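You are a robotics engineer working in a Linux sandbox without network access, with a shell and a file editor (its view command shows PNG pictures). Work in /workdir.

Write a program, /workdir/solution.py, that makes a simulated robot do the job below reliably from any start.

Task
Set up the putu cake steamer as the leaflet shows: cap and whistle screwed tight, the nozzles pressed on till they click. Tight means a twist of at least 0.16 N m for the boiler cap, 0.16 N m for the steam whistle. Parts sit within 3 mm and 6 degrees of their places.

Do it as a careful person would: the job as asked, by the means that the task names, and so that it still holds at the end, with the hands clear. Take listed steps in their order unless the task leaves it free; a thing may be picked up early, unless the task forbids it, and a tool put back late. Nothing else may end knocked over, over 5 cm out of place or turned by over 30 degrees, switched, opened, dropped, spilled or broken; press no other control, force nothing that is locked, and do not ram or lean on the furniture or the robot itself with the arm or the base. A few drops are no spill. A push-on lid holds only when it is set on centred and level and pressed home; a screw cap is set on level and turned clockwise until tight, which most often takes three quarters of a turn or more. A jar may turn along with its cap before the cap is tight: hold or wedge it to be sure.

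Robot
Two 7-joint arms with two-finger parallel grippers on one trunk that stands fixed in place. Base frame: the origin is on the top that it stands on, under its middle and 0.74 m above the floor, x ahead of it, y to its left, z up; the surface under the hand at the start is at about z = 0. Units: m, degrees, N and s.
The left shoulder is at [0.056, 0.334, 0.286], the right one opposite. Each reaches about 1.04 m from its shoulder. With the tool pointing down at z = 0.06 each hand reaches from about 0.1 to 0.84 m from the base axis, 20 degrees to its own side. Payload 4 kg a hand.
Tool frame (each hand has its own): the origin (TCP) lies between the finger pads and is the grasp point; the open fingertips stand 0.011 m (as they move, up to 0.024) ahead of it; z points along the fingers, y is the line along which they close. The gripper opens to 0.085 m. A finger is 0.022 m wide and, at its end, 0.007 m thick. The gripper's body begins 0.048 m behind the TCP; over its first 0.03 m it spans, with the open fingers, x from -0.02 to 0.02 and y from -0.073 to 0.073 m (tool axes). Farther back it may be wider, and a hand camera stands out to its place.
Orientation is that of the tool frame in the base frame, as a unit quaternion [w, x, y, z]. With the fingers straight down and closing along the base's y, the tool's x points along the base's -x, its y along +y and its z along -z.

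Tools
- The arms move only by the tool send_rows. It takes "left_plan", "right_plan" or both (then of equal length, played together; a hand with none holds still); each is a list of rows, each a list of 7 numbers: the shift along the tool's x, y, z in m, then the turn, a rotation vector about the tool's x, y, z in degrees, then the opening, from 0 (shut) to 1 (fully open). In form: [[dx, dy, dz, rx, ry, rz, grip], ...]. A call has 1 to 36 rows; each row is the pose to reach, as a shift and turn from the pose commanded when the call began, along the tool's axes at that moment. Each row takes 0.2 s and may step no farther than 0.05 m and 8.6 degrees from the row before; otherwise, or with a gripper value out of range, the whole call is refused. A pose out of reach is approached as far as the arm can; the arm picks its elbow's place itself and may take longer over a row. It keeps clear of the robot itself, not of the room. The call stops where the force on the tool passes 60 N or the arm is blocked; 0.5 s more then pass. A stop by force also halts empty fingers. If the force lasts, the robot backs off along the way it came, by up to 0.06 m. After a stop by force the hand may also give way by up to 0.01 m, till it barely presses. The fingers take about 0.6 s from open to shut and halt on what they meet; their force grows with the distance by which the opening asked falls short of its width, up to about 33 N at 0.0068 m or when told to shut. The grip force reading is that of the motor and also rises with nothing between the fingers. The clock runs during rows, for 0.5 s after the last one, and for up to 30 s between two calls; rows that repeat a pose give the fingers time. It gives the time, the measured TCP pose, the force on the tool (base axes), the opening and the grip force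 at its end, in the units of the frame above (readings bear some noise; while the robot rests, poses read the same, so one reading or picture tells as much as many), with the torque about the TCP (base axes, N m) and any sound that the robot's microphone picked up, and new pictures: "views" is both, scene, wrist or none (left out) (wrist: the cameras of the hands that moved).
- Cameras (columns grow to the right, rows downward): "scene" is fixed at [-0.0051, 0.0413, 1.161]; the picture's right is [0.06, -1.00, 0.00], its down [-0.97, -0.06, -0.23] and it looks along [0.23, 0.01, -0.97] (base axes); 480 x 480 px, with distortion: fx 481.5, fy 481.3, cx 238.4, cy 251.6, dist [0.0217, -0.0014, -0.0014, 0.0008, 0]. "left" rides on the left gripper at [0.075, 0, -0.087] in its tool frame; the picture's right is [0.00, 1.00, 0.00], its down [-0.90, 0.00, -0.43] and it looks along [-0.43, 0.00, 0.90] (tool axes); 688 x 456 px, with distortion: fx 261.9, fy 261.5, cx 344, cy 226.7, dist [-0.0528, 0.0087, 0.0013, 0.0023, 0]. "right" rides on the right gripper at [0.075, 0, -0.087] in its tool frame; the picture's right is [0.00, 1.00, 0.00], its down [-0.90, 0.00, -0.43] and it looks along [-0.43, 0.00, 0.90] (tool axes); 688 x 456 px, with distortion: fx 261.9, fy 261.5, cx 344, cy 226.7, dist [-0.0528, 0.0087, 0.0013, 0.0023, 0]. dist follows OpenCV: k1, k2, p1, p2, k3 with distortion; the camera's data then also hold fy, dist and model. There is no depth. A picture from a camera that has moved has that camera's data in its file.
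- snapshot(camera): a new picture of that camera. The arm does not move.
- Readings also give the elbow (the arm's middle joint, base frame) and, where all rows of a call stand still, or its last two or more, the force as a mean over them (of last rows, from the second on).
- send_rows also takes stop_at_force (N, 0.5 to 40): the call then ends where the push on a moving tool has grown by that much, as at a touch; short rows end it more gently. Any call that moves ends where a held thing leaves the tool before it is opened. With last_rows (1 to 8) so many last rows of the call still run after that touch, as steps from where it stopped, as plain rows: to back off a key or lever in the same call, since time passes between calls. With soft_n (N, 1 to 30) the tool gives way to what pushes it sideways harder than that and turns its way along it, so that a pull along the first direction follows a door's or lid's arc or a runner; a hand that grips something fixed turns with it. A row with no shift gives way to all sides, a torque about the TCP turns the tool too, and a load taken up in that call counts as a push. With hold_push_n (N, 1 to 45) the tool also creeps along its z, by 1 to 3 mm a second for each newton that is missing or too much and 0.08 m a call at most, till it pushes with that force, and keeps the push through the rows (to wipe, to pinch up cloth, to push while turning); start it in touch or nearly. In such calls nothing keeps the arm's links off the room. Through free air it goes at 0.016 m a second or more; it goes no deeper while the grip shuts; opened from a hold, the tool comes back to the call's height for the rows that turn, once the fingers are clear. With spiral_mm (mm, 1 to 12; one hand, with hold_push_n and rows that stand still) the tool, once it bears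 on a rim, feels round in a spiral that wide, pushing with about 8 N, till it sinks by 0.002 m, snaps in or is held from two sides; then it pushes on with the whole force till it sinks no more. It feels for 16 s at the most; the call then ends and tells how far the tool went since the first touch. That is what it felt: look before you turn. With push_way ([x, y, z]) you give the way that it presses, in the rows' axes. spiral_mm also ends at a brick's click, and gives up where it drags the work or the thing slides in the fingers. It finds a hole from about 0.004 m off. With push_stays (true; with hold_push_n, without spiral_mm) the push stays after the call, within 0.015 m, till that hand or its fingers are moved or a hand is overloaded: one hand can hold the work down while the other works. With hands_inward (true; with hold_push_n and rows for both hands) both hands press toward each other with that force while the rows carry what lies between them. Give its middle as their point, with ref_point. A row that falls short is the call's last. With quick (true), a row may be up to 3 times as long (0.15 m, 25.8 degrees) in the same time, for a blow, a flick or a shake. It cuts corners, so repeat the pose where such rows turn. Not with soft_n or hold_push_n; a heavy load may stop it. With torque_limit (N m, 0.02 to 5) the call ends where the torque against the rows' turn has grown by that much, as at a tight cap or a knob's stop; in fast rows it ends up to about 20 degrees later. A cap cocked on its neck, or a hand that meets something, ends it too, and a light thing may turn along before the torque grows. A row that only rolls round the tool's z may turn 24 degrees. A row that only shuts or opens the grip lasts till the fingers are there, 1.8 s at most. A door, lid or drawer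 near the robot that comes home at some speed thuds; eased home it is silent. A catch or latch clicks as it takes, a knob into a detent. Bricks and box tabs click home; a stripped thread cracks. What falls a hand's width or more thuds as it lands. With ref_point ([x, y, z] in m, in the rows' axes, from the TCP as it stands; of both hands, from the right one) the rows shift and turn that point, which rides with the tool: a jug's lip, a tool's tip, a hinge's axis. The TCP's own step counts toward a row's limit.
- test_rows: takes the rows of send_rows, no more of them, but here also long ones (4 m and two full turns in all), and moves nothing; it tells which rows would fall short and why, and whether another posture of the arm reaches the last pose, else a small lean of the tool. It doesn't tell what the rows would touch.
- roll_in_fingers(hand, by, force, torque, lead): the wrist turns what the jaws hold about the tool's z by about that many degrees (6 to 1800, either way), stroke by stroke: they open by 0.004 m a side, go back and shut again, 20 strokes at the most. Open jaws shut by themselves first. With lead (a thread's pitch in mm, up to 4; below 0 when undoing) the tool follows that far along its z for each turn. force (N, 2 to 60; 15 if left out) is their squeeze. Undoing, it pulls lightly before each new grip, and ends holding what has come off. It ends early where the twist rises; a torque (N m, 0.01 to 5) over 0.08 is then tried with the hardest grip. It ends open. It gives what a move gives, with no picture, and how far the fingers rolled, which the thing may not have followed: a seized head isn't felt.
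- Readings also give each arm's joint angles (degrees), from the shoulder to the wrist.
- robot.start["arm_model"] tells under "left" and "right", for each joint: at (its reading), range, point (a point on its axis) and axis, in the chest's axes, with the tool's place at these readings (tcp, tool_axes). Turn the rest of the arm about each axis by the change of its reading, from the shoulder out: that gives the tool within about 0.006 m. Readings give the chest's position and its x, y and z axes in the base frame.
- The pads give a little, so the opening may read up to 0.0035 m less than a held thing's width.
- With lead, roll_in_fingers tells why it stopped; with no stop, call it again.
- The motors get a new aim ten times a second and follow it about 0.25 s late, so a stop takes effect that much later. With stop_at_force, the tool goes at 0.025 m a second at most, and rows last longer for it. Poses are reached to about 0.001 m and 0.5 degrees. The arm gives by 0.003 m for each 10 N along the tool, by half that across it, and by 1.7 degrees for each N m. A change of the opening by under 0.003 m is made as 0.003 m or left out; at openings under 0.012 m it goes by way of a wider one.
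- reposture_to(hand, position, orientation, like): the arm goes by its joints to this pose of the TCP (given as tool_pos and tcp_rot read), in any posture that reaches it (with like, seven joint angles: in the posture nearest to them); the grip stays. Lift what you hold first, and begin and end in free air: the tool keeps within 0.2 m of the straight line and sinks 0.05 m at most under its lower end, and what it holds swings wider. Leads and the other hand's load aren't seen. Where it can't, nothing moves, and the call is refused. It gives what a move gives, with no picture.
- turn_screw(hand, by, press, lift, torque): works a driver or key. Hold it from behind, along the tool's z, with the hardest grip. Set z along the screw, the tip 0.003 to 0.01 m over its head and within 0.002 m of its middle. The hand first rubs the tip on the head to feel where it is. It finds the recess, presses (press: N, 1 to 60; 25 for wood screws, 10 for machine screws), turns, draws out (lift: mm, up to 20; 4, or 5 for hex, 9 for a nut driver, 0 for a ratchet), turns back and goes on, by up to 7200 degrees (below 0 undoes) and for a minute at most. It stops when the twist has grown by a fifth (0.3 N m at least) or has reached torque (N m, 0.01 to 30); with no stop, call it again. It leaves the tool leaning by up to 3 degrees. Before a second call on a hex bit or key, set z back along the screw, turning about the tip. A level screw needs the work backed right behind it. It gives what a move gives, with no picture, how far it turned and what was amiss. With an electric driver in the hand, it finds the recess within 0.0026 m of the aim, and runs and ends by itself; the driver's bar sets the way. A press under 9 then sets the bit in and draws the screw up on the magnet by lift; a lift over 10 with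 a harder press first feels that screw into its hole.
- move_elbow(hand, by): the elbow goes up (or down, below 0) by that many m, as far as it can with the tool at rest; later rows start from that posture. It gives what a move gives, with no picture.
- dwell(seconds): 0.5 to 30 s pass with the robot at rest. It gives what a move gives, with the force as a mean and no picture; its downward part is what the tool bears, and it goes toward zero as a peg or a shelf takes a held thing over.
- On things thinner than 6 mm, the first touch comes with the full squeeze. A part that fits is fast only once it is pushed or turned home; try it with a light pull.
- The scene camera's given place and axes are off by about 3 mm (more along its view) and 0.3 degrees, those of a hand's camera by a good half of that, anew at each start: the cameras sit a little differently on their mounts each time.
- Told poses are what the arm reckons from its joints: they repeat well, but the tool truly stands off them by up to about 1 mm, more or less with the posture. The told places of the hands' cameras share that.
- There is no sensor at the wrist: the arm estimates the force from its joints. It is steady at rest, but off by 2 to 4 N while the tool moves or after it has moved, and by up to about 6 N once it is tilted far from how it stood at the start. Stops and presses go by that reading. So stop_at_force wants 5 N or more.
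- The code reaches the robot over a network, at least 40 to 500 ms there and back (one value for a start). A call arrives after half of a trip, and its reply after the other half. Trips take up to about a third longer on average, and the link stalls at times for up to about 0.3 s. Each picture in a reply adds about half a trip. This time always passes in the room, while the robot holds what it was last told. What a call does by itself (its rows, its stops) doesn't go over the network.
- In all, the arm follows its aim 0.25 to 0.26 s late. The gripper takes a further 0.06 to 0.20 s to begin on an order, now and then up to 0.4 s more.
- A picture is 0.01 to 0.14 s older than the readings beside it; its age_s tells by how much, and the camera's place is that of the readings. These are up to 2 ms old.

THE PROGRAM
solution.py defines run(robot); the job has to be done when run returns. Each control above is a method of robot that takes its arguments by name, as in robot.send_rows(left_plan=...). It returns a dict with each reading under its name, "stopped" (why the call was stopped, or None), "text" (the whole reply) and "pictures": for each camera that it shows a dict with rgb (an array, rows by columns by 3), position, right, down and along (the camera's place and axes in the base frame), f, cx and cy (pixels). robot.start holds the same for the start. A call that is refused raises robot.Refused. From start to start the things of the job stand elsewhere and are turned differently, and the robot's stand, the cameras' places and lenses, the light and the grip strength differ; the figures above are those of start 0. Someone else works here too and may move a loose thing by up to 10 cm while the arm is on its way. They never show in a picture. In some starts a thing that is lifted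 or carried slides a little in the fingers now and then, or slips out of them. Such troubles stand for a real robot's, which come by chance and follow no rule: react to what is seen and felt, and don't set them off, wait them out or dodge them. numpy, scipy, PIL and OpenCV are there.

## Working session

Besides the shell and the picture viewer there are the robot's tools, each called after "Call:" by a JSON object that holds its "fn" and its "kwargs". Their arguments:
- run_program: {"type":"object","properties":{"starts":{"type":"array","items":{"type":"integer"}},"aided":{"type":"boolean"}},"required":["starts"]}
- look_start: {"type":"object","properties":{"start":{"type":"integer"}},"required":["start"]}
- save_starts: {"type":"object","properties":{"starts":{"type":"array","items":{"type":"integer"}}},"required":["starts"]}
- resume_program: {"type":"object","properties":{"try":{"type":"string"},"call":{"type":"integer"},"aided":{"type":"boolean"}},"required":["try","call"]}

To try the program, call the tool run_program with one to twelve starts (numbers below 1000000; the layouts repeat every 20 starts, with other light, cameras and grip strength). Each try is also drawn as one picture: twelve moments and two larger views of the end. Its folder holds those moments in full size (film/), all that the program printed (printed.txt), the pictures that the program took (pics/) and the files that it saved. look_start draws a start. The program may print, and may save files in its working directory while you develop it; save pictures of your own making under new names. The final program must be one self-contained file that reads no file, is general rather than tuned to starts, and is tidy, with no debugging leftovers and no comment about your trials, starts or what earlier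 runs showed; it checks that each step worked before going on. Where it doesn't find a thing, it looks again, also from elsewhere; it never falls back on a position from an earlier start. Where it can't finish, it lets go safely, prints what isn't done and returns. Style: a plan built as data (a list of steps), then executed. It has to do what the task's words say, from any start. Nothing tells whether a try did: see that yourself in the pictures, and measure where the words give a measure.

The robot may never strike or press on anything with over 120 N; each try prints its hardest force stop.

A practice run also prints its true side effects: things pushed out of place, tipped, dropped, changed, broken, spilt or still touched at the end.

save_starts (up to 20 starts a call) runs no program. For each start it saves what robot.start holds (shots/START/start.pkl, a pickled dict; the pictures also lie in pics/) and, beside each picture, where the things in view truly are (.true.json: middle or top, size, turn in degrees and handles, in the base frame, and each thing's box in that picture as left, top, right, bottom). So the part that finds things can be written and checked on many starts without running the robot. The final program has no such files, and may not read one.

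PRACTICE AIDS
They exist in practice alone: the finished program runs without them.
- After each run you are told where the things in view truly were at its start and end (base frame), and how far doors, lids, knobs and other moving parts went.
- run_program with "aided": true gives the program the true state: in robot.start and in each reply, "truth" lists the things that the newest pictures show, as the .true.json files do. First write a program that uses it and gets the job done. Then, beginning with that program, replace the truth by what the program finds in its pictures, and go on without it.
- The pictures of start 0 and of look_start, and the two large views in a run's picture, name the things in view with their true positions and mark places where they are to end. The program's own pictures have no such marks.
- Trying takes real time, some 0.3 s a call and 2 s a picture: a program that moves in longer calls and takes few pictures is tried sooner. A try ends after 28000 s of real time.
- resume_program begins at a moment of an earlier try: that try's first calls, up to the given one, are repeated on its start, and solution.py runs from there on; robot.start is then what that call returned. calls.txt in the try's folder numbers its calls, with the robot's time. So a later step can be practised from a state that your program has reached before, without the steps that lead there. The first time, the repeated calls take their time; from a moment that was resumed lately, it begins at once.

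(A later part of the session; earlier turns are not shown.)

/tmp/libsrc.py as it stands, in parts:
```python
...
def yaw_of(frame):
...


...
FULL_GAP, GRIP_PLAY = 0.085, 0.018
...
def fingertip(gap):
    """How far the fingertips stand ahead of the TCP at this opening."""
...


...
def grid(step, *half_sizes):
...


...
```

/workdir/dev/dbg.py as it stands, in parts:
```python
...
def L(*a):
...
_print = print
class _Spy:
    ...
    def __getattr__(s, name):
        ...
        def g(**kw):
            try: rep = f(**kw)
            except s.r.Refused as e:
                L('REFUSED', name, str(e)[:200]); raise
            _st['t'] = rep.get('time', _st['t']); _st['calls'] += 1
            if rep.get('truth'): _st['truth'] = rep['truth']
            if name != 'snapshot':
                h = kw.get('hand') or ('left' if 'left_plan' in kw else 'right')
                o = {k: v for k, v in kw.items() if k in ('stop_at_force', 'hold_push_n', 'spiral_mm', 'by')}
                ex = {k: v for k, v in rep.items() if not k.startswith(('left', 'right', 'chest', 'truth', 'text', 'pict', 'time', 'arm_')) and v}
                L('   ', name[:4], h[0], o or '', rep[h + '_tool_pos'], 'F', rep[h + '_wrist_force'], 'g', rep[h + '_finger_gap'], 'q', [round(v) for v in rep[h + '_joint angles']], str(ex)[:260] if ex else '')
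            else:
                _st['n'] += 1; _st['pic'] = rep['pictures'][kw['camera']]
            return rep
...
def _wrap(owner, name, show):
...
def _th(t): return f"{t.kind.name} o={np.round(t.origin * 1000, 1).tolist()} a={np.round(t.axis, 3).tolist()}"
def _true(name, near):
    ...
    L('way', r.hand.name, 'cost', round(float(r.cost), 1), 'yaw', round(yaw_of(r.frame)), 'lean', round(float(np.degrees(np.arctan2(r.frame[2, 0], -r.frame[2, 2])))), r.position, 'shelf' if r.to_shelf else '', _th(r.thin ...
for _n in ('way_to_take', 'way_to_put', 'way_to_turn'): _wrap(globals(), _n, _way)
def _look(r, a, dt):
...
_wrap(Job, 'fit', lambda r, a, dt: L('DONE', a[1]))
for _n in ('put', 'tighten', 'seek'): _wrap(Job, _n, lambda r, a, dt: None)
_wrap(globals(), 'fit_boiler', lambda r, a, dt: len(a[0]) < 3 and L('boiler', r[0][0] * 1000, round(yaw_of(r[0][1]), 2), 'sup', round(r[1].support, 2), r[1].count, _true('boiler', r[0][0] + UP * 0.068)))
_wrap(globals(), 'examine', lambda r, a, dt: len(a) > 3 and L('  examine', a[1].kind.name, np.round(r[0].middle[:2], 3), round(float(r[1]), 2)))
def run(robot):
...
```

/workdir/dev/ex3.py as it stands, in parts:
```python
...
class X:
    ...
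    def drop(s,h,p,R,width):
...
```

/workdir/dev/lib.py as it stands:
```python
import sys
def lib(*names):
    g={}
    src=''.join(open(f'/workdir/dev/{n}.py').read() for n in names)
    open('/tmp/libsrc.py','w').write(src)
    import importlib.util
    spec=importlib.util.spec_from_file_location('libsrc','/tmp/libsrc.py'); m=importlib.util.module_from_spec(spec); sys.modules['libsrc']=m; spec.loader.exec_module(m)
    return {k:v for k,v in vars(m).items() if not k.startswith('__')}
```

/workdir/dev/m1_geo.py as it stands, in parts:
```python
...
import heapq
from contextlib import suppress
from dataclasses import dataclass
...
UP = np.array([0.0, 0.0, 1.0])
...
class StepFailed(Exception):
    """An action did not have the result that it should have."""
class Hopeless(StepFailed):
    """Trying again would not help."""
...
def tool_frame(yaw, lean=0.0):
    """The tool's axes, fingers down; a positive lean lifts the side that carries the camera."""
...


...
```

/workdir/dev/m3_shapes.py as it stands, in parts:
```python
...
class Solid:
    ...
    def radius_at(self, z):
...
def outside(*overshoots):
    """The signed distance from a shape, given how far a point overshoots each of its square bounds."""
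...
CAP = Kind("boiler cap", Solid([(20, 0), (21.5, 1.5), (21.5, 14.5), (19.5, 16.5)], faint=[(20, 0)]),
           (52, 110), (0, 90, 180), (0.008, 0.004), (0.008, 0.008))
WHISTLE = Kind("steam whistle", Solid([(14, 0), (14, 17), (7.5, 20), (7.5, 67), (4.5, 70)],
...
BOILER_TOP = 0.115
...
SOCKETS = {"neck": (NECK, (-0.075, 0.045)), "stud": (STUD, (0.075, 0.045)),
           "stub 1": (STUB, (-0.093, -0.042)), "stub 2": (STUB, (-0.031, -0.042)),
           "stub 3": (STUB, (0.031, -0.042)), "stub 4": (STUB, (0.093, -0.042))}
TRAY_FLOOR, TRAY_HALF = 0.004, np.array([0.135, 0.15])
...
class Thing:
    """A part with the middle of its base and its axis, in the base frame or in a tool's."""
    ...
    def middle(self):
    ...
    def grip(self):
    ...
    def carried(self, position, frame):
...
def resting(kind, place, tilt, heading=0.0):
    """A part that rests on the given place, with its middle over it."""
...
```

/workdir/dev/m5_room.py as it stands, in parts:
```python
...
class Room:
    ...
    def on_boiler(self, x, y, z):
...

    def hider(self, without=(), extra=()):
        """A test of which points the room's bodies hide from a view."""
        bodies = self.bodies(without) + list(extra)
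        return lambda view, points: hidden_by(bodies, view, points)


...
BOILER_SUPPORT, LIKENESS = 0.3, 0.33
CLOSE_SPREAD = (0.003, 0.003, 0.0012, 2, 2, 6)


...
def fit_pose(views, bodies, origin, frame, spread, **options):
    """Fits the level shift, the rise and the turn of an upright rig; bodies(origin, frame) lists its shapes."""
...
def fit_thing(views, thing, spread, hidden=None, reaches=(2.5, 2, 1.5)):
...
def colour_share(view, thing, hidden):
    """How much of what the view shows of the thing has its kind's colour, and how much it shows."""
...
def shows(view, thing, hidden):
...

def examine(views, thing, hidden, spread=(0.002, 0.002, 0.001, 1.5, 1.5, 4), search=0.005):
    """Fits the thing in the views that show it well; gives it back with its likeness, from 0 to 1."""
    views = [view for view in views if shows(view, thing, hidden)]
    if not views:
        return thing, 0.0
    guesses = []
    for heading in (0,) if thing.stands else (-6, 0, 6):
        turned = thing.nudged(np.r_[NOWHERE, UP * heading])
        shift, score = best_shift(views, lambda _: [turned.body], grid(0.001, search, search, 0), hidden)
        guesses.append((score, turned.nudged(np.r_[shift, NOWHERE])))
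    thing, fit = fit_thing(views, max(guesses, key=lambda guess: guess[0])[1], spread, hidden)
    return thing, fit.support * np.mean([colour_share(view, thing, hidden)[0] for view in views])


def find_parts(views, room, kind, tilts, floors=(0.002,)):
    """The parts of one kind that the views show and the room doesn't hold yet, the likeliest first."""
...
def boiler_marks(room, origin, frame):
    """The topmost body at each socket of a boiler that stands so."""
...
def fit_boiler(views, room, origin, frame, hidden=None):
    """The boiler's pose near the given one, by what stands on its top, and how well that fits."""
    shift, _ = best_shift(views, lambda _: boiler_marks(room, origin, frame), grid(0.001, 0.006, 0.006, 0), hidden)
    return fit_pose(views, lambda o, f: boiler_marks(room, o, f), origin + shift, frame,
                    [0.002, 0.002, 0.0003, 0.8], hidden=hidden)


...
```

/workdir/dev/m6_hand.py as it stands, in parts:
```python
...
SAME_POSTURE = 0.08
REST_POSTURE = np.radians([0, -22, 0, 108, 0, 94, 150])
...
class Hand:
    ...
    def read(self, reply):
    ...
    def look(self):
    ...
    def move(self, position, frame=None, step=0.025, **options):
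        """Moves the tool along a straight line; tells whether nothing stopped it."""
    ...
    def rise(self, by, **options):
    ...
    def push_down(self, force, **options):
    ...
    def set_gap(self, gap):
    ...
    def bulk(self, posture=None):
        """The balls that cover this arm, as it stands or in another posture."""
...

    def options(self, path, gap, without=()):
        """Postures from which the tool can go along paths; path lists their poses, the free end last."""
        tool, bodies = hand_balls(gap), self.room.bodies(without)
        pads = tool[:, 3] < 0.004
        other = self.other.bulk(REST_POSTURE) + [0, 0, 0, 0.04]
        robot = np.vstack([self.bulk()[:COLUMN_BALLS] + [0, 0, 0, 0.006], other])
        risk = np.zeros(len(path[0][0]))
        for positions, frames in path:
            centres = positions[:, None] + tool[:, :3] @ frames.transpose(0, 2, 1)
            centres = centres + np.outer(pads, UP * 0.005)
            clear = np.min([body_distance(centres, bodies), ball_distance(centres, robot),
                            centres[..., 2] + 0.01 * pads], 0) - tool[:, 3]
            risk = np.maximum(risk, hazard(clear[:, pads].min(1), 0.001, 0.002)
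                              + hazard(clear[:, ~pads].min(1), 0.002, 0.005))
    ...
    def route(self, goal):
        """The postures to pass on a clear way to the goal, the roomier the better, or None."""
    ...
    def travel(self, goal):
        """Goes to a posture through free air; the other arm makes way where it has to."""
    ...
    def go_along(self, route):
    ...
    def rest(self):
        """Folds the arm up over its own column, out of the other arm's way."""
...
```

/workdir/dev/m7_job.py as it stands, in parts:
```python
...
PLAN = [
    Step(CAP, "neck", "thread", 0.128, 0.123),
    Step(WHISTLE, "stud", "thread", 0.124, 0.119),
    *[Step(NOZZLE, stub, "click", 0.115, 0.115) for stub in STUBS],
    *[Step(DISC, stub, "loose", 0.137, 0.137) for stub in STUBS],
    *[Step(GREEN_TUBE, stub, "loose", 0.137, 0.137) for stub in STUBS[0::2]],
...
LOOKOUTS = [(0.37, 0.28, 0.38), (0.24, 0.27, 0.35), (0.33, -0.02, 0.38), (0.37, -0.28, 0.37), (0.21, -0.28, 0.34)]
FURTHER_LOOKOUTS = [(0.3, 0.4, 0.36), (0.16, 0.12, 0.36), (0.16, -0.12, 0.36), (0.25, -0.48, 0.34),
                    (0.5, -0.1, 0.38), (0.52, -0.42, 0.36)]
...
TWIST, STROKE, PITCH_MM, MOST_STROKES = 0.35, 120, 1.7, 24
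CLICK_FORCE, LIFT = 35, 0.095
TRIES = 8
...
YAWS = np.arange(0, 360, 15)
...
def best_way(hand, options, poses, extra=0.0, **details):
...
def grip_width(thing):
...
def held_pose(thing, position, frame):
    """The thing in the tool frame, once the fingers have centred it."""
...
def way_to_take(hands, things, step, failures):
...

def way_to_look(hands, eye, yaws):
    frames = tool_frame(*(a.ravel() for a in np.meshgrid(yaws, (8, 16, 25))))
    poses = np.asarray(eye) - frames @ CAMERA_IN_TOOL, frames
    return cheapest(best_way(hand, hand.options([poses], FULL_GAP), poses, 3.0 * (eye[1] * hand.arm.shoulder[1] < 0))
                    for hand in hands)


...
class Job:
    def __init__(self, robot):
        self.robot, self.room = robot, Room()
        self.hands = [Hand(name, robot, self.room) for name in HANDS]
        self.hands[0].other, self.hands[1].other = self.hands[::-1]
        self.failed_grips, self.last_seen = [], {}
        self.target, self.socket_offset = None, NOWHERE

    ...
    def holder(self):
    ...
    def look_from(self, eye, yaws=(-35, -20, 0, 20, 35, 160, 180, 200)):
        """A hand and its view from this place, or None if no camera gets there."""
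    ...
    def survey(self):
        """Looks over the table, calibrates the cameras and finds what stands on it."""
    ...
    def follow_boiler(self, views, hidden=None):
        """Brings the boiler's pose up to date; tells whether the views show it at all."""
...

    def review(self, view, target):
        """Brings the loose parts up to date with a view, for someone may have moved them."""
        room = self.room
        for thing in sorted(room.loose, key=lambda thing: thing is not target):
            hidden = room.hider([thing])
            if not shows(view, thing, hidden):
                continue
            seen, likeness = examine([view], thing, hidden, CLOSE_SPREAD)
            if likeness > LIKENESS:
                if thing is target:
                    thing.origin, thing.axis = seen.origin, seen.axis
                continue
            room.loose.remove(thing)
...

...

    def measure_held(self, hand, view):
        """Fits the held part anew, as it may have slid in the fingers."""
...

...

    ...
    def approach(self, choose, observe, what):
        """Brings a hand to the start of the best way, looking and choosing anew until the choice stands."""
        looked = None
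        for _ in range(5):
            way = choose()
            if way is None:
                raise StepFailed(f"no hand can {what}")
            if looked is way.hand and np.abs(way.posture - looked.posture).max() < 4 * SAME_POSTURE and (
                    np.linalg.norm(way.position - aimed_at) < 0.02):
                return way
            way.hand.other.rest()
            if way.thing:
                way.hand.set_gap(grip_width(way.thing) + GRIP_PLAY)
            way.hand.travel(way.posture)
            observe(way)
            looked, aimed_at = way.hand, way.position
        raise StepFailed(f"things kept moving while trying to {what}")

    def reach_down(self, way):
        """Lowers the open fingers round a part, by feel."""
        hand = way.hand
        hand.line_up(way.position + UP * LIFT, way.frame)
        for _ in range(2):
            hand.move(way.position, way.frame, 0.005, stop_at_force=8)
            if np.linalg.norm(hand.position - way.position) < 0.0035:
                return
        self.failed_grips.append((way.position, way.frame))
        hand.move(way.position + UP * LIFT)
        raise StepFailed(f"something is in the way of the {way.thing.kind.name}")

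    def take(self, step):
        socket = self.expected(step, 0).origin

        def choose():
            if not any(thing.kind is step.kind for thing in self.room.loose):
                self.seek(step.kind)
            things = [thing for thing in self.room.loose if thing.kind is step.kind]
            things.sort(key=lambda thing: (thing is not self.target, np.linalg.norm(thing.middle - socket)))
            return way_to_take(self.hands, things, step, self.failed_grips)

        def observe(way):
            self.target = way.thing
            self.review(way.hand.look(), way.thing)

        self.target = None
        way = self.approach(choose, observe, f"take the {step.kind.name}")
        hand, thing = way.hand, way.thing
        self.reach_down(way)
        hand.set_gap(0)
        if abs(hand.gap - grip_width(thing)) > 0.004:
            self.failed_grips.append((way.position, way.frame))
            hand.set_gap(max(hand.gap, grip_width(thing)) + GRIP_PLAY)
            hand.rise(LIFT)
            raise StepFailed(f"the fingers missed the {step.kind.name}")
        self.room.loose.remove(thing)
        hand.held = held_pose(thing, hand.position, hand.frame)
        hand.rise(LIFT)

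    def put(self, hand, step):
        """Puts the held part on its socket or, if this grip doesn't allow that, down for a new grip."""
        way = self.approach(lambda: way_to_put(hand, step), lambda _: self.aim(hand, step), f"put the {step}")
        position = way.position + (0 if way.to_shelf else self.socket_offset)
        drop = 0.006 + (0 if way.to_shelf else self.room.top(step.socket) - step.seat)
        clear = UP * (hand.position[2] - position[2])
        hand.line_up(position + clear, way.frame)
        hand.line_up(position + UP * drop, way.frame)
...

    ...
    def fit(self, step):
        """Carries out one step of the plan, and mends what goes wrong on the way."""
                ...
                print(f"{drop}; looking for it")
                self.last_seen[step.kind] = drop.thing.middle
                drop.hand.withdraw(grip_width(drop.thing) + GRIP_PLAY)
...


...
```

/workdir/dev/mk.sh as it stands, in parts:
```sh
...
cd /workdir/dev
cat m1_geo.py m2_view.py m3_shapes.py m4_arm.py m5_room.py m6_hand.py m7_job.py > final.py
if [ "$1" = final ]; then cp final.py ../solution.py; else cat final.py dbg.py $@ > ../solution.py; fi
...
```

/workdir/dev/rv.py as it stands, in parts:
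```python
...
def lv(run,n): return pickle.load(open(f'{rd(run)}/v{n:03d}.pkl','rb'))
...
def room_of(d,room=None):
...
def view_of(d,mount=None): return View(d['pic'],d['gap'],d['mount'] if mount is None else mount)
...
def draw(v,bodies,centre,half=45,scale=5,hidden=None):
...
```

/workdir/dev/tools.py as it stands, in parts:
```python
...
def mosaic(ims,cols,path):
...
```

View /tmp/a.png

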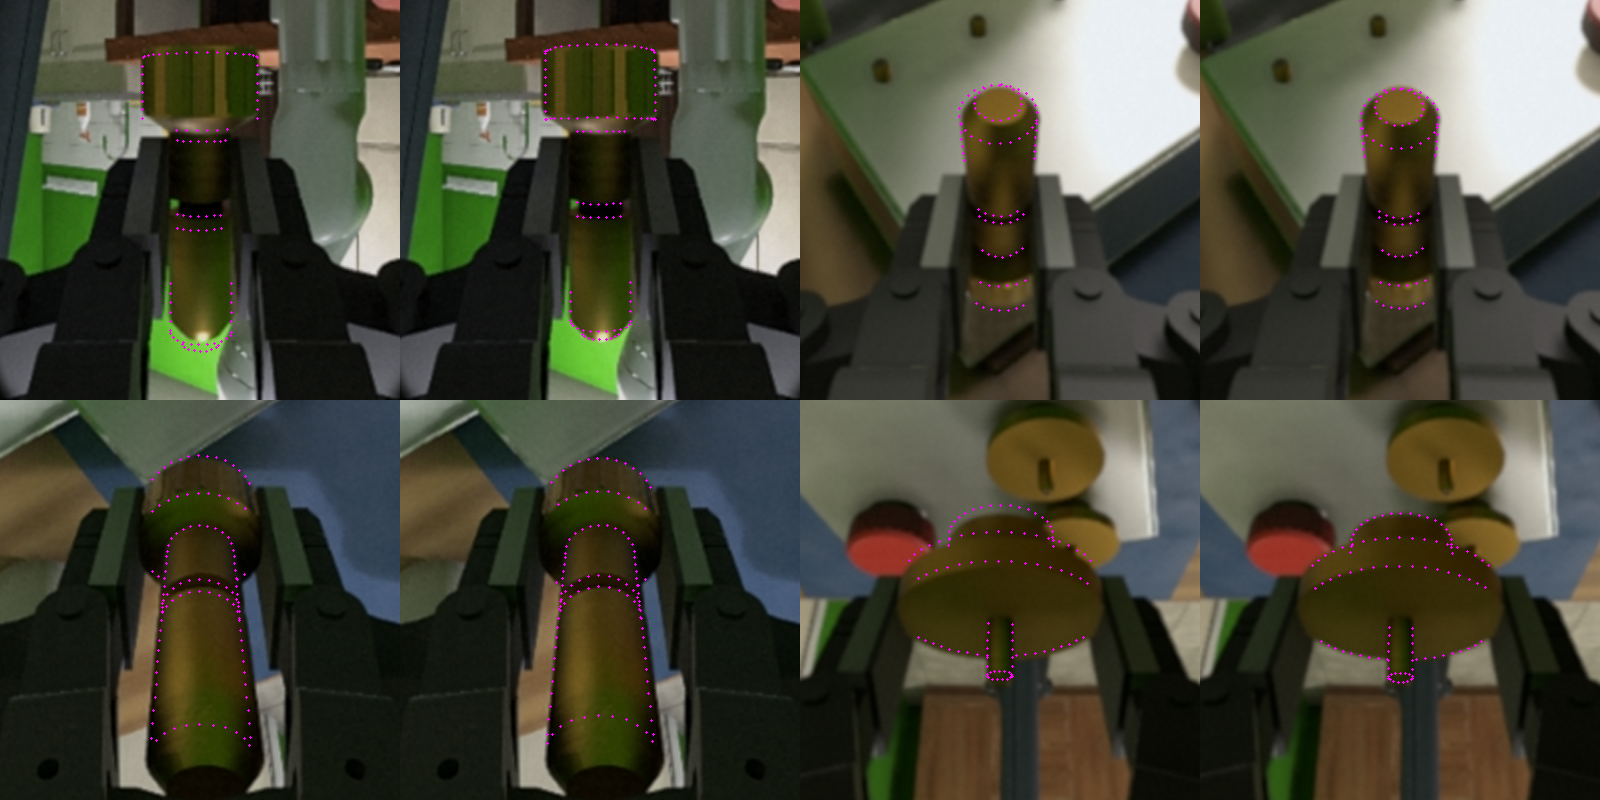

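```bash
cd /workdir/dev; python - <<'E'
s=open('m1_geo.py').read()
s=s.replace("from contextlib import suppress","from contextlib import contextmanager, suppress")
open('m1_geo.py','w').write(s)
s=open('m3_shapes.py').read()
s=s.replace("(52, 110)","(40, 110)")
open('m3_shapes.py','w').write(s)

s=open('m5_room.py').read()
s=s.replace('''    def hider(self''','''    def catching_tray(self, thing):
        """The tray whose rim runs through the thing's foot, or None."""
        for origin, frame in self.trays:
            foot = (thing.origin + thing.axis * 0.005 - origin) @ frame
            from_rim = abs(outside(*np.abs(foot[:2]) - TRAY_HALF + 0.02) - 0.017)
            if from_rim < thing.kind.solid.radius_at(0.005) - 0.002 and thing.lowest < 0.011:
                return origin, frame
        return None

    def hider(self''')
s=s.replace('''def examine(views, thing, hidden, spread=(0.002, 0.002, 0.001, 1.5, 1.5, 4), search=0.005):
    """Fits the thing in the views that show it well; gives it back with its likeness, from 0 to 1."""
''','''def examine(views, thing, hidden, spread=(0.002, 0.002, 0.001, 1.5, 1.5, 4), search=0.005, expected=False):
    """Fits the thing in the views that show it well; gives it back with its likeness, from 0 to 1.

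    Where the thing is expected to be there, its colour counts for less, as shade changes it.
    """
''')
s=s.replace('''    return thing, fit.support * np.mean([colour_share(view, thing, hidden)[0] for view in views])
''','''    colour = np.mean([colour_share(view, thing, hidden)[0] for view in views])
    return thing, fit.support * (0.75 + 0.25 * colour if expected else colour)
''')
s=s.replace("CLOSE_SPREAD = (0.003, 0.003, 0.0012, 2, 2, 6)\n","")
s=s.replace('''    return fit_pose(views, lambda o, f: boiler_marks(room, o, f), origin + shift, frame,
                    [0.002, 0.002, 0.0003, 0.8], hidden=hidden)
''','''    return fit_pose(views, lambda o, f: boiler_marks(room, o, f), (origin + shift) * [1, 1, 0], frame,
                    [0.002, 0.002, 0.0002, 0.8], hidden=hidden)
''')
open('m5_room.py','w').write(s)

s=open('m6_hand.py').read()
s=s.replace('''    def options(self, path, gap, without=()):
        """Postures from which the tool can go along paths; path lists their poses, the free end last."""
''','''    def options(self, path, gap, without=(), other=None):
        """Postures from which the tool can go along paths; path lists their poses, the free end last.

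        The other arm is taken to be at rest, unless other gives the balls that cover it.
        """
''')
s=s.replace("""        other = self.other.bulk(REST_POSTURE) + [0, 0, 0, 0.04]
""","""        other = (self.other.bulk(REST_POSTURE) if other is None else other) + [0, 0, 0, 0.04]
""")
open('m6_hand.py','w').write(s)

s=open('m7_job.py').read()
s=s.replace('''def way_to_look(''','''def way_to_pin(way, tray):
    """The other hand's way to press its shut fingers on the tray, close to the given grip."""
    hand, (origin, frame) = way.hand.other, tray
    spots = origin + UP * TRAY_FLOOR + grid(0.03, 0.105, 0.12, 0) @ frame.T
    spots = spots[np.abs(np.linalg.norm(spots - way.position, axis=1) - 0.17) < 0.08]
    frames = tool_frame(*(a.ravel() for a in np.meshgrid(YAWS[::2], (0, 18, -18, 32, -32))))
    spots, frames = np.repeat(spots, len(frames), 0), np.tile(frames, (len(spots), 1, 1))
    positions = spots - frames[:, :, 2] * fingertip(0) + np.outer(0.011 * np.abs(frames[:, 2, 0]), UP)
    taker = np.vstack([way.hand.bulk() - [0, 0, drop, 0] for drop in (0, LIFT)])
    options = hand.options([(positions + UP * rise, frames) for rise in (0, LIFT / 2, LIFT)], 0, other=taker)
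    return best_way(hand, options, (positions, frames), 30 * np.linalg.norm(spots - way.position, axis=1)[options.which])


def way_to_look(''')
a=s.index("    def review(self"); b=s.index("    def measure_held(")
s=s[:a]+'''    def views_of(self, point, hand=None):
        """Views of a point: first the given hand's from where it is, then new ones from above."""
        if hand:
            yield hand.look()
        for offset in ((0.03, 0, 0), (-0.05, 0.06, 0.03), (-0.03, -0.08, 0.05)):
            if shot := self.look_from(point * [1, 1, 0] + UP * 0.36 + offset, YAWS):
                yield shot[1]

    def lose(self, thing):
        """Notes that a part is no longer where it was."""
        if thing in self.room.loose:
            self.room.loose.remove(thing)
        self.lost.append(thing)

    def review(self, view, target):
        """Brings the loose parts up to date with a view, for someone may have moved them."""
        room = self.room
        for thing in sorted(room.loose, key=lambda thing: thing is not target):
            hidden = room.hider([thing])
            if not shows(view, thing, hidden):
                continue
            seen, likeness = examine([view], thing, hidden, expected=True)
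            if likeness > LIKENESS:
                if thing is target:
                    thing.origin, thing.axis = self.settled(view, seen, hidden)
                continue
            room.loose.remove(thing)
            moved = find_parts([view], room, thing.kind, thing.kind.rests[:1])[:1]
            room.loose += moved or [thing]
            if thing is target and not moved:
                self.lose(thing)

    def settled(self, view, thing, hidden):
        """The thing's origin and axis, fitted again as resting flat on its floor if it seems to."""
        floor, tilt = self.room.floor(thing.middle), min(thing.kind.rests, key=lambda rest: abs(rest - thing.tilt))
        flat = resting(thing.kind, [*thing.middle[:2], floor], tilt, np.degrees(np.arctan2(*thing.axis[1::-1])))
        if abs(thing.lowest - floor) < 0.004 and abs(thing.tilt - tilt) < 4:
            thing, _ = fit_thing([view], flat, (0.002, 0.002, 0.00003, 0.05, 0.05, 3), hidden)
        return thing.origin, thing.axis

    def find(self, kind, views):
        """Takes views until one shows a part of this kind that wasn't known; tells whether one did."""
        for view in views:
            if found := find_parts([view], self.room, kind, kind.rests, (0.002, BOILER_TOP)):
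                self.room.loose.append(found[0])
                return True
        return False

    def seek(self, kind):
        """The loose parts of a kind, after a search near the lost ones and, if need be, everywhere."""
        while self.lost:
            thing = self.lost.pop()
            self.find(thing.kind, self.views_of(thing.middle))
        if not any(thing.kind is kind for thing in self.room.loose):
            shots = (self.look_from(eye, YAWS) for eye in LOOKOUTS + FURTHER_LOOKOUTS)
            if not self.find(kind, (shot[1] for shot in shots if shot)):
                raise Hopeless(f"no {kind.name} was found")
        return [thing for thing in self.room.loose if thing.kind is kind]

    def expected(self, step, height):
        return Thing(step.kind, self.room.on_boiler(*SOCKETS[step.socket][1], height), UP)

    def check(self, hand, step, height):
        """Makes sure by pictures that the part stands on its socket; if not, it counts as lost."""
        for view in self.views_of(self.expected(step, height).middle, hand):
            self.follow_boiler([view])
            thing, hidden = self.expected(step, height), self.room.hider([step.socket])
            seen, likeness = examine([view], thing, hidden, (0.002, 0.002, 0.001, 3, 3, 1), 0, expected=True)
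            miss = seen.middle - thing.middle
            if likeness > LIKENESS and np.hypot(*miss[:2]) < 0.003 and abs(miss[2]) < 0.004 and seen.tilt < 6:
                return seen
        self.room.stacks[step.socket].pop()
        if likeness > LIKENESS:
            self.room.loose.append(seen)
        else:
            self.lose(thing)
        raise StepFailed(f"the {step} is not in its place")

'''+s[b:]
s=s.replace("self.failed_grips, self.last_seen = [], {}","self.failed_grips, self.lost = [], []")
a=s.index("        looked = None\n"); b=s.index("    def reach_down(")
s=s[:a]+'''        looked = None
        for _ in range(5):
            way = choose()
            if way is None:
                raise StepFailed(f"no hand can {what}")
            stands = looked and looked.hand is way.hand and np.linalg.norm(way.position - looked.position) < 0.02
            if way.thing:
                way.hand.set_gap(grip_width(way.thing) + GRIP_PLAY)
            way.hand.other.rest()
            if not stands or np.abs(way.posture - way.hand.posture).max() > 4 * SAME_POSTURE:
                way.hand.travel(way.posture)
            if stands:
                return way
            observe(way)
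            looked = way
        raise StepFailed(f"things kept moving while trying to {what}")

    @contextmanager
    def tray_held(self, way):
        """Where the part to be taken is caught on a tray's rim, the other hand holds the tray down."""
        tray = self.room.catching_tray(way.thing)
        pin = tray and way_to_pin(way, tray)
        if not pin:
            yield
            return
        pin.hand.set_gap(0)
        pin.hand.go_along(pin.hand.route(pin.posture))
        try:
            pin.hand.move(pin.position - UP * 0.004, pin.frame, 0.005, stop_at_force=8)
            pin.hand.push_down(PIN_FORCE, push_stays=True)
            yield
        finally:
            pin.hand.move(pin.position + UP * LIFT, pin.frame)

'''+s[b:]
s=s.replace("CLICK_FORCE, LIFT = 35, 0.095","CLICK_FORCE, PIN_FORCE, LIFT = 35, 20, 0.095")
a=s.index("    def take(self"); b=s.index("    def put(self")
s=s[:a]+'''    def take(self, step):
        socket = self.expected(step, 0).origin

        def rank(thing):
            caught = self.room.catching_tray(thing) is not None
            return thing is not self.target, caught, np.linalg.norm(thing.middle - socket)

        def choose():
            return way_to_take(self.hands, sorted(self.seek(step.kind), key=rank), step, self.failed_grips)

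        def observe(way):
            self.target = way.thing
            self.review(way.hand.look(), way.thing)

        self.target = None
        way = self.approach(choose, observe, f"take the {step.kind.name}")
        with self.tray_held(way):
            self.reach_down(way)
            self.grip_and_lift(way)

    def grip_and_lift(self, way):
        hand, thing = way.hand, way.thing
        hand.set_gap(0)
        if abs(hand.gap - grip_width(thing)) > 0.004:
            self.failed_grips.append((way.position, way.frame))
            self.lose(thing)
            hand.set_gap(max(hand.gap, grip_width(thing)) + GRIP_PLAY)
            hand.rise(LIFT)
            raise StepFailed(f"the fingers missed the {thing.kind.name}")
        self.room.loose.remove(thing)
        hand.held = held_pose(thing, hand.position, hand.frame)
        hand.rise(0.02, step=0.004)
        hand.rise(LIFT - 0.02)

'''+s[b:]
s=s.replace("self.last_seen[step.kind] = drop.thing.middle","self.lose(drop.thing)")
s=s.replace('''        hand.move(way.position + UP * LIFT)
        raise StepFailed(f"something is in the way''','''        hand.move(way.position + UP * LIFT)
        if way.thing in self.room.loose:
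            self.lose(way.thing)
        raise StepFailed(f"something is in the way''')
open('m7_job.py','w').write(s)

s=open('dbg.py').read()
s=s.replace("""_wrap(globals(), 'examine', lambda r, a, dt: len(a) > 3 and L('  examine', a[1].kind.name, np.round(r[0].middle[:2], 3), round(float(r[1]), 2)))""",
"""_ex = examine
def examine(*a, **k):
    r = _ex(*a, **k)
    if k.get('expected'): L('  examine', a[1].kind.name, np.round(r[0].middle[:2], 3), round(float(r[1]), 2), _true(r[0].kind.name, r[0].middle))
    return r
_mh = Job.measure_held
def _mh2(s, hand, view):
    t = hand.held.carried(view.tcp, view.tool); L('dead', t.kind.name, 'tilt', round(t.tilt), _true(t.kind.name, t.middle)); return _mh(s, hand, view)
Job.measure_held = _mh2""")
s=s.replace("('way_to_take', 'way_to_put', 'way_to_turn')","('way_to_take', 'way_to_put', 'way_to_turn', 'way_to_pin')").replace("('put', 'tighten', 'seek')","('put', 'tighten', 'seek', 'find')")
s=s.replace("""str(ex)[:260] if ex else '')""","""str(ex).replace('stopped in row ', '').replace('; the commanded pose is now the measured one', '').replace('the force on the tool changed by as much as was asked', 'touch')[:300] if ex else '')""")
open('dbg.py','w').write(s)
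E
cat > ex8.py <<'E'

def _exp(robot):
    job = Job(robot); room = job.room; job.survey()
    caught = [t for t in room.loose if room.catching_tray(t)]
    _print('caught', [_th(t) for t in caught])
    for t in caught[:1]:
        step = [s for s in PLAN if s.kind is t.kind][0]
        job.seek = lambda kind: [t]
        job.take(step)
        job.holder.other.rest()
        L([(t['name'], t['centre'], t['tilt']) for t in robot.snapshot(camera=job.holder.name)['truth'] if 'tray' in t['name']])
def run(robot):
    try: _exp(_Spy(robot))
    except Exception: L(_tb.format_exc()); _print('CRASH', _tb.format_exc()[-300:])
E
./mk.sh ex8.py
```

```text
1729 final.py
```

Call:
{"fn": "run_program", "kwargs": {"starts": [1,5], "aided": true}}

```text
start 1: the program ran to its end; ended at 73 s after 26 calls; force stops 0; side effects: none; picture: runs/018_start1/film.png
truly, at the start (base frame, m): steamer boiler middle [0.3, 0.043, 0.068], turned 15.0 degrees; sieve disc middle [0.24, -0.171, 0.01], turned 180.0 degrees; green bamboo tube middle [0.307, -0.392, 0.042], turned -20.0 degrees; sieve disc middle [0.267, -0.261, 0.01], turned -94.0 degrees; yellow bamboo tube middle [0.421, -0.346, 0.042], turned 98.0 degrees; sieve disc middle [0.125, -0.265, 0.006], turned -148.0 degrees; green bamboo tube middle [0.449, -0.169, 0.043], turned 90.0 degrees; sieve disc middle [0.252, -0.323, 0.01], turned 175.0 degrees; yellow bamboo tube middle [0.345, -0.232, 0.042], turned -142.0 degrees; boiler cap middle [0.4, 0.252, 0.012], turned -36.0 degrees; steam whistle middle [0.341, 0.398, 0.016], turned -80.0 degrees; steam nozzle middle [0.24, 0.44, 0.022], turned 180.0 degrees; steam nozzle middle [0.317, 0.297, 0.022], turned 166.0 degrees; steam nozzle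 middle [0.24, 0.306, 0.022], turned 180.0 degrees; steam nozzle middle [0.25, 0.241, 0.022], turned 174.0 degrees; black tray middle [0.315, -0.27, 0.007], turned -90.0 degrees
truly, at the end (base frame, m): steamer boiler middle [0.3, 0.043, 0.068], turned 15.0 degrees; green bamboo tube middle [0.33, -0.397, 0.042], turned -15.0 degrees; sieve disc middle [0.275, -0.27, 0.01], turned -92.0 degrees; yellow bamboo tube middle [0.478, -0.35, 0.03], turned 86.0 degrees; green bamboo tube middle [0.455, -0.173, 0.043], turned 92.0 degrees; sieve disc middle [0.263, -0.332, 0.01], turned 178.0 degrees; yellow bamboo tube middle [0.355, -0.227, 0.042], turned -140.0 degrees; boiler cap middle [0.4, 0.252, 0.012], turned -36.0 degrees; steam whistle middle [0.341, 0.398, 0.016], turned -80.0 degrees; steam nozzle middle [0.24, 0.44, 0.022], turned 180.0 degrees; steam nozzle middle [0.317, 0.297, 0.022], turned 166.0 degrees; steam nozzle middle [0.24, 0.306, 0.022], turned 180.0 degrees; steam nozzle middle [0.25, 0.241, 0.022], turned 174.0 degrees; black tray middle [0.324, -0.278, 0.007], turned -88.0 degrees
caught ['green tube o=[447.8, -169.0, 4.7] a=[0.002, 0.001, 1.0]']
CRASH  File "solution.py", line 962, in call
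    return self.read(getattr(self.robot, control)(**arguments))
           ~~~~~~~~~^^^^^^^^^^^^^^^^^^^^^^^^^^^^^^^^^^^^^^^^^^^
  File "solution.py", line 957, in read
    raise Dropped(self, thing)
<run_path>.Dropped: the green tube slipped out of the fingers

start 5: the program ran to its end; ended at 70 s after 22 calls; force stops 0; side effects: putu nozzle2 is still touched; picture: runs/018_start5/film.png
truly, at the start (base frame, m): steamer boiler middle [0.264, 0.088, 0.068], turned -180.0 degrees; sieve disc middle [0.132, -0.126, 0.006], turned 101.0 degrees; green bamboo tube middle [0.339, -0.18, 0.042], turned 154.0 degrees; sieve disc middle [0.129, -0.221, 0.006], turned 125.0 degrees; yellow bamboo tube middle [0.413, -0.095, 0.042], turned 9.0 degrees; sieve disc middle [0.24, -0.253, 0.01], turned -180.0 degrees; green bamboo tube middle [0.413, -0.172, 0.042], turned -25.0 degrees; sieve disc middle [0.279, -0.32, 0.01], turned 131.0 degrees; yellow bamboo tube middle [0.42, -0.305, 0.042], turned -114.0 degrees; boiler cap middle [0.426, 0.432, 0.012], turned 58.0 degrees; steam whistle middle [0.364, 0.507, 0.019], turned -92.0 degrees; steam nozzle middle [0.244, 0.464, 0.022], turned -66.0 degrees; steam nozzle middle [0.359, 0.274, 0.022], turned -2.0 degrees; steam nozzle middle [0.227, 0.25, 0.023], turned -92.0 degrees; steam nozzle middle [0.332, 0.351, 0.022], turned -150.0 degrees; steamer leaflet middle [0.583, 0.376, 0.133], turned -91.0 degrees
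truly, at the end (base frame, m): steamer boiler middle [0.264, 0.088, 0.068], turned -180.0 degrees; sieve disc middle [0.132, -0.126, 0.006], turned 101.0 degrees; green bamboo tube middle [0.339, -0.18, 0.042], turned 154.0 degrees; sieve disc middle [0.129, -0.221, 0.006], turned 125.0 degrees; yellow bamboo tube middle [0.413, -0.095, 0.042], turned 9.0 degrees; sieve disc middle [0.24, -0.253, 0.01], turned -180.0 degrees; green bamboo tube middle [0.413, -0.172, 0.042], turned -25.0 degrees; sieve disc middle [0.279, -0.32, 0.01], turned 131.0 degrees; yellow bamboo tube middle [0.42, -0.305, 0.042], turned -114.0 degrees; steam whistle middle [0.453, 0.544, 0.019], turned -49.0 degrees; steam nozzle middle [0.356, 0.27, 0.082], turned -4.0 degrees; steam nozzle middle [0.227, 0.25, 0.117], turned -92.0 degrees; steam nozzle middle [0.329, 0.347, 0.078], turned -151.0 degrees; white tray middle [0.314, 0.389, 0.059], turned -92.0 degrees; steamer leaflet middle [0.583, 0.376, 0.133], turned -91.0 degrees; black tray middle [0.315, -0.22, 0.007], turned -90.0 degrees
caught ['steam nozzle o=[225.7, 250.9, 2.0] a=[0.027, -0.005, 1.0]']
```

```bash
cd /workdir/runs; for k in 1 5; do sed -n '/survey/,$p' 018_start$k/log.txt | grep -v "look \|examine" | sed 's/ q \[[^]]*\]//' | cut -c1-200 | tail -19; done
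```

```text
  File "solution.py", line 1629, in grip_and_lift
    hand.rise(LIFT - 0.02)
    ~~~~~~~~~^^^^^^^^^^^^^
  File "solution.py", line 988, in rise
    return self.move(self.commanded[0] + UP * by, **options)
           ~~~~~~~~~^^^^^^^^^^^^^^^^^^^^^^^^^^^^^^^^^^^^^^^^
  File "solution.py", line 979, in move
    stopped = self.play(np.outer(np.r_[np.arange(1, count + 1) / count, 1], row), **options)["stopped"]
              ~~~~~~~~~^^^^^^^^^^^^^^^^^^^^^^^^^^^^^^^^^^^^^^^^^^^^^^^^^^^^^^^^^^^^^^^^^^^^^
  File "solution.py", line 971, in play
    return self.call("send_rows", **{self.name + "_plan": plan}, views="none", **options)
           ~~~~~~~~~^^^^^^^^^^^^^^^^^^^^^^^^^^^^^^^^^^^^^^^^^^^^^^^^^^^^^^^^^^^^^^^^^^^^^
  File "solution.py", line 962, in call
    return self.read(getattr(self.robot, control)(**arguments))
           ~~~~~~~~~^^^^^^^^^^^^^^^^^^^^^^^^^^^^^^^^^^^^^^^^^^^
  File "solution.py", line 957, in read
    raise Dropped(self, thing)
<run_path>.Dropped: the green tube slipped out of the fingers

  18.6 #12 survey cpu 24.6 14 things [[1.48, -0.7, -2.84, 0.08, -0.06, -0.08], [-1.08, 0.77, -0.72, 0.1, -0.02, 0.04]]
  18.6 #12 way left cost 3.3 yaw -150 lean -28 [0.2273, 0.2514, 0.0355]  steam nozzle o=[225.7, 250.9, 2.0] a=[0.027, -0.005, 1.0] TRUE err=[-0.8, 0.8, -3.0] tilt=0 yaw=-92.0 cpu 0.6
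  44.9 #13     send l  [0.216, 0.3285, 0.3888] F [0.0, 0.4, -0.1] g 0.0653 
  47.3 #14     repo r  [0.2157, -0.3288, 0.3889] F [0.7, -2.1, -0.3] g 0.0851 
  54.4 #15     repo l  [0.2272, 0.2513, 0.1305] F [2.6, -0.9, 1.7] g 0.0653 
  54.4 #16 way left cost 1.9 yaw -150 lean -28 [0.226, 0.2495, 0.0335]  steam nozzle o=[224.9, 248.9, 0.0] a=[0.0, -0.0, 1.0] TRUE err=[-2.1, -1.1, -5.0] tilt=0 yaw=-92.0 cpu 0.6
  54.4 #16 no way 1.3
  58.1 #17     send l  [0.2261, 0.2492, 0.1286] F [0.8, -0.6, 1.3] g 0.0653 
  63.1 #18     send l {'stop_at_force': 8} [0.2255, 0.2492, 0.0339] F [0.7, 0.1, 1.7] g 0.0653 
  65.1 #19     send l  [0.2258, 0.2493, 0.0341] F [0.9, 0.2, 2.0] g 0.0461 
  67.1 #20     send l  [0.2261, 0.2497, 0.0537] F [0.3, -2.0, -4.0] g 0.0461 
  68.9 #21     send l  [0.2259, 0.2496, 0.129] F [1.1, -1.1, -3.6] g 0.0461 
  68.9 #21 took steam nozzle o=[15.2, -0.0, 30.6] a=[-0.469, -0.0, -0.883]
  68.9 #22 [('white tray', [0.314, 0.389, 0.059], 16)]
```

```bash
cd /workdir/runs; sed -n '/survey/,/Traceback/p' 018_start1/log.txt | grep -v "look \|examine" | cut -c1-260; cd ../dev; python - <<'E'
from rv import *
d=lv('018_start5',6); v=view_of(d); room=room_of(d); print([(t[0].round(3),yaw_of(t[1])) for t in d['trays']]); t=[t for t in room.loose if room.catching_tray(t)][0]
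mosaic([d['pic']['rgb'],draw(v,[t.body],t.middle,56,4)],2,'/tmp/a.png')
E
```

```text
  11.8 #10 survey cpu 24.2 14 things [[-0.19, 2.19, -1.2, 0.07, 0.06, 0.01], [-1.08, -1.61, 1.18, -0.0, 0.02, 0.05]]
  11.8 #10 way right cost 1.6 yaw -30 lean 0 [0.4479, -0.169, 0.0679]  green tube o=[447.8, -169.0, 4.7] a=[0.002, 0.001, 1.0] TRUE err=[-1.1, 0.0, -0.8] tilt=0 yaw=90.0 cpu 1.1
  37.9 #11     send r  [0.2608, -0.3159, 0.2433] F [-0.5, -0.9, -0.8] g 0.0604 q [-4, -5, -1, 124, -5, 67, 151] 
  40.0 #12     repo l  [0.2155, 0.3284, 0.3885] F [0.7, -1.3, -1.6] g 0.0851 q [1, -22, 0, 108, 0, 94, 147] 
  42.1 #13     repo r  [0.4485, -0.1683, 0.1629] F [-0.2, -1.1, 0.4] g 0.06 q [21, 25, -2, 104, 1, 52, 126] 
  42.1 #14 way right cost 0.8 yaw -30 lean 0 [0.4483, -0.1691, 0.0671]  green tube o=[448.3, -169.1, 4.0] a=[0.0, 0.0, 1.0] TRUE err=[-0.7, -0.1, -1.5] tilt=0 yaw=90.0 cpu 1.2
  42.1 #14 way left cost 9.2 yaw -30 lean -18 [0.2793, -0.1733, 0.0303]    cpu 1.3
  46.6 #15     send l  [0.2158, 0.3284, 0.3882] F [0.5, -1.2, -1.8] g 0.0 q [1, -22, 0, 108, 0, 94, 147] 
  50.1 #16     repo l  [0.2587, 0.1907, 0.3102] F [0.2, 0.3, -1.1] g 0.0 q [33, 10, -2, 100, 0, 94, 147] 
  52.3 #17     repo l  [0.2789, -0.1743, 0.3044] F [0.4, -0.9, -3.7] g 0.0 q [64, 25, -14, 78, 21, 66, 127] 
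  54.4 #18     repo l  [0.2792, -0.1734, 0.1248] F [-1.4, -0.9, -1.6] g 0.0 q [69, 36, -7, 97, 28, 38, 115] 
  59.3 #19     send l {'stop_at_force': 8} [0.2789, -0.1732, 0.0302] F [0.3, -0.7, 0.0] g 0.0 q [72, 45, -2, 101, 34, 25, 107] {'stopped': "21 (left hand): touch; the commanded pose now lies on the row's line, as far along as the tool got", '21 (left hand)': "
  60.5 #20     send l {'hold_push_n': 20} [0.2797, -0.1745, 0.03] F [-1.3, 4.8, 19.7] g 0.0 q [72, 45, -1, 101, 34, 24, 106] 
  61.5 #21     send r  [0.4477, -0.169, 0.1619] F [-0.5, -2.4, 0.2] g 0.06 q [21, 25, -2, 104, 1, 51, 126] 
  66.2 #22     send r {'stop_at_force': 8} [0.4481, -0.1688, 0.0672] F [-0.2, -1.4, 0.9] g 0.06 q [20, 35, -3, 110, 3, 36, 125] 
  67.9 #23     send r  [0.4478, -0.1697, 0.0678] F [-2.0, -3.1, 3.6] g 0.0414 q [20, 35, -3, 110, 3, 36, 125] 
  69.9 #24     send r  [0.447, -0.1695, 0.0865] F [-2.2, -3.4, -13.0] g 0.0414 q [20, 32, -4, 110, 3, 38, 125] 
  71.7 #25     send r  [0.4483, -0.1679, 0.1625] F [0.0, -0.9, 0.6] g 0.0 q [20, 25, -3, 104, 2, 51, 126] {'stopped': '5 (right hand): the held thing left the tool', '5 (right hand)': 'the held thing left the tool'}
  73.3 #26     send l  [0.2786, -0.172, 0.1138] F [-0.7, -2.2, -3.0] g 0.0 q [67, 37, -9, 97, 30, 37, 113] 
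  73.3 #26 FAIL take the green tube slipped out of the fingers
  73.3 #26 Traceback (most recent call last):
[(array([ 0.316, -0.218,  0.   ]), -0.08298257910786834), (array([ 0.321,  0.398, -0.   ]), -1.9359788283859005)]
```

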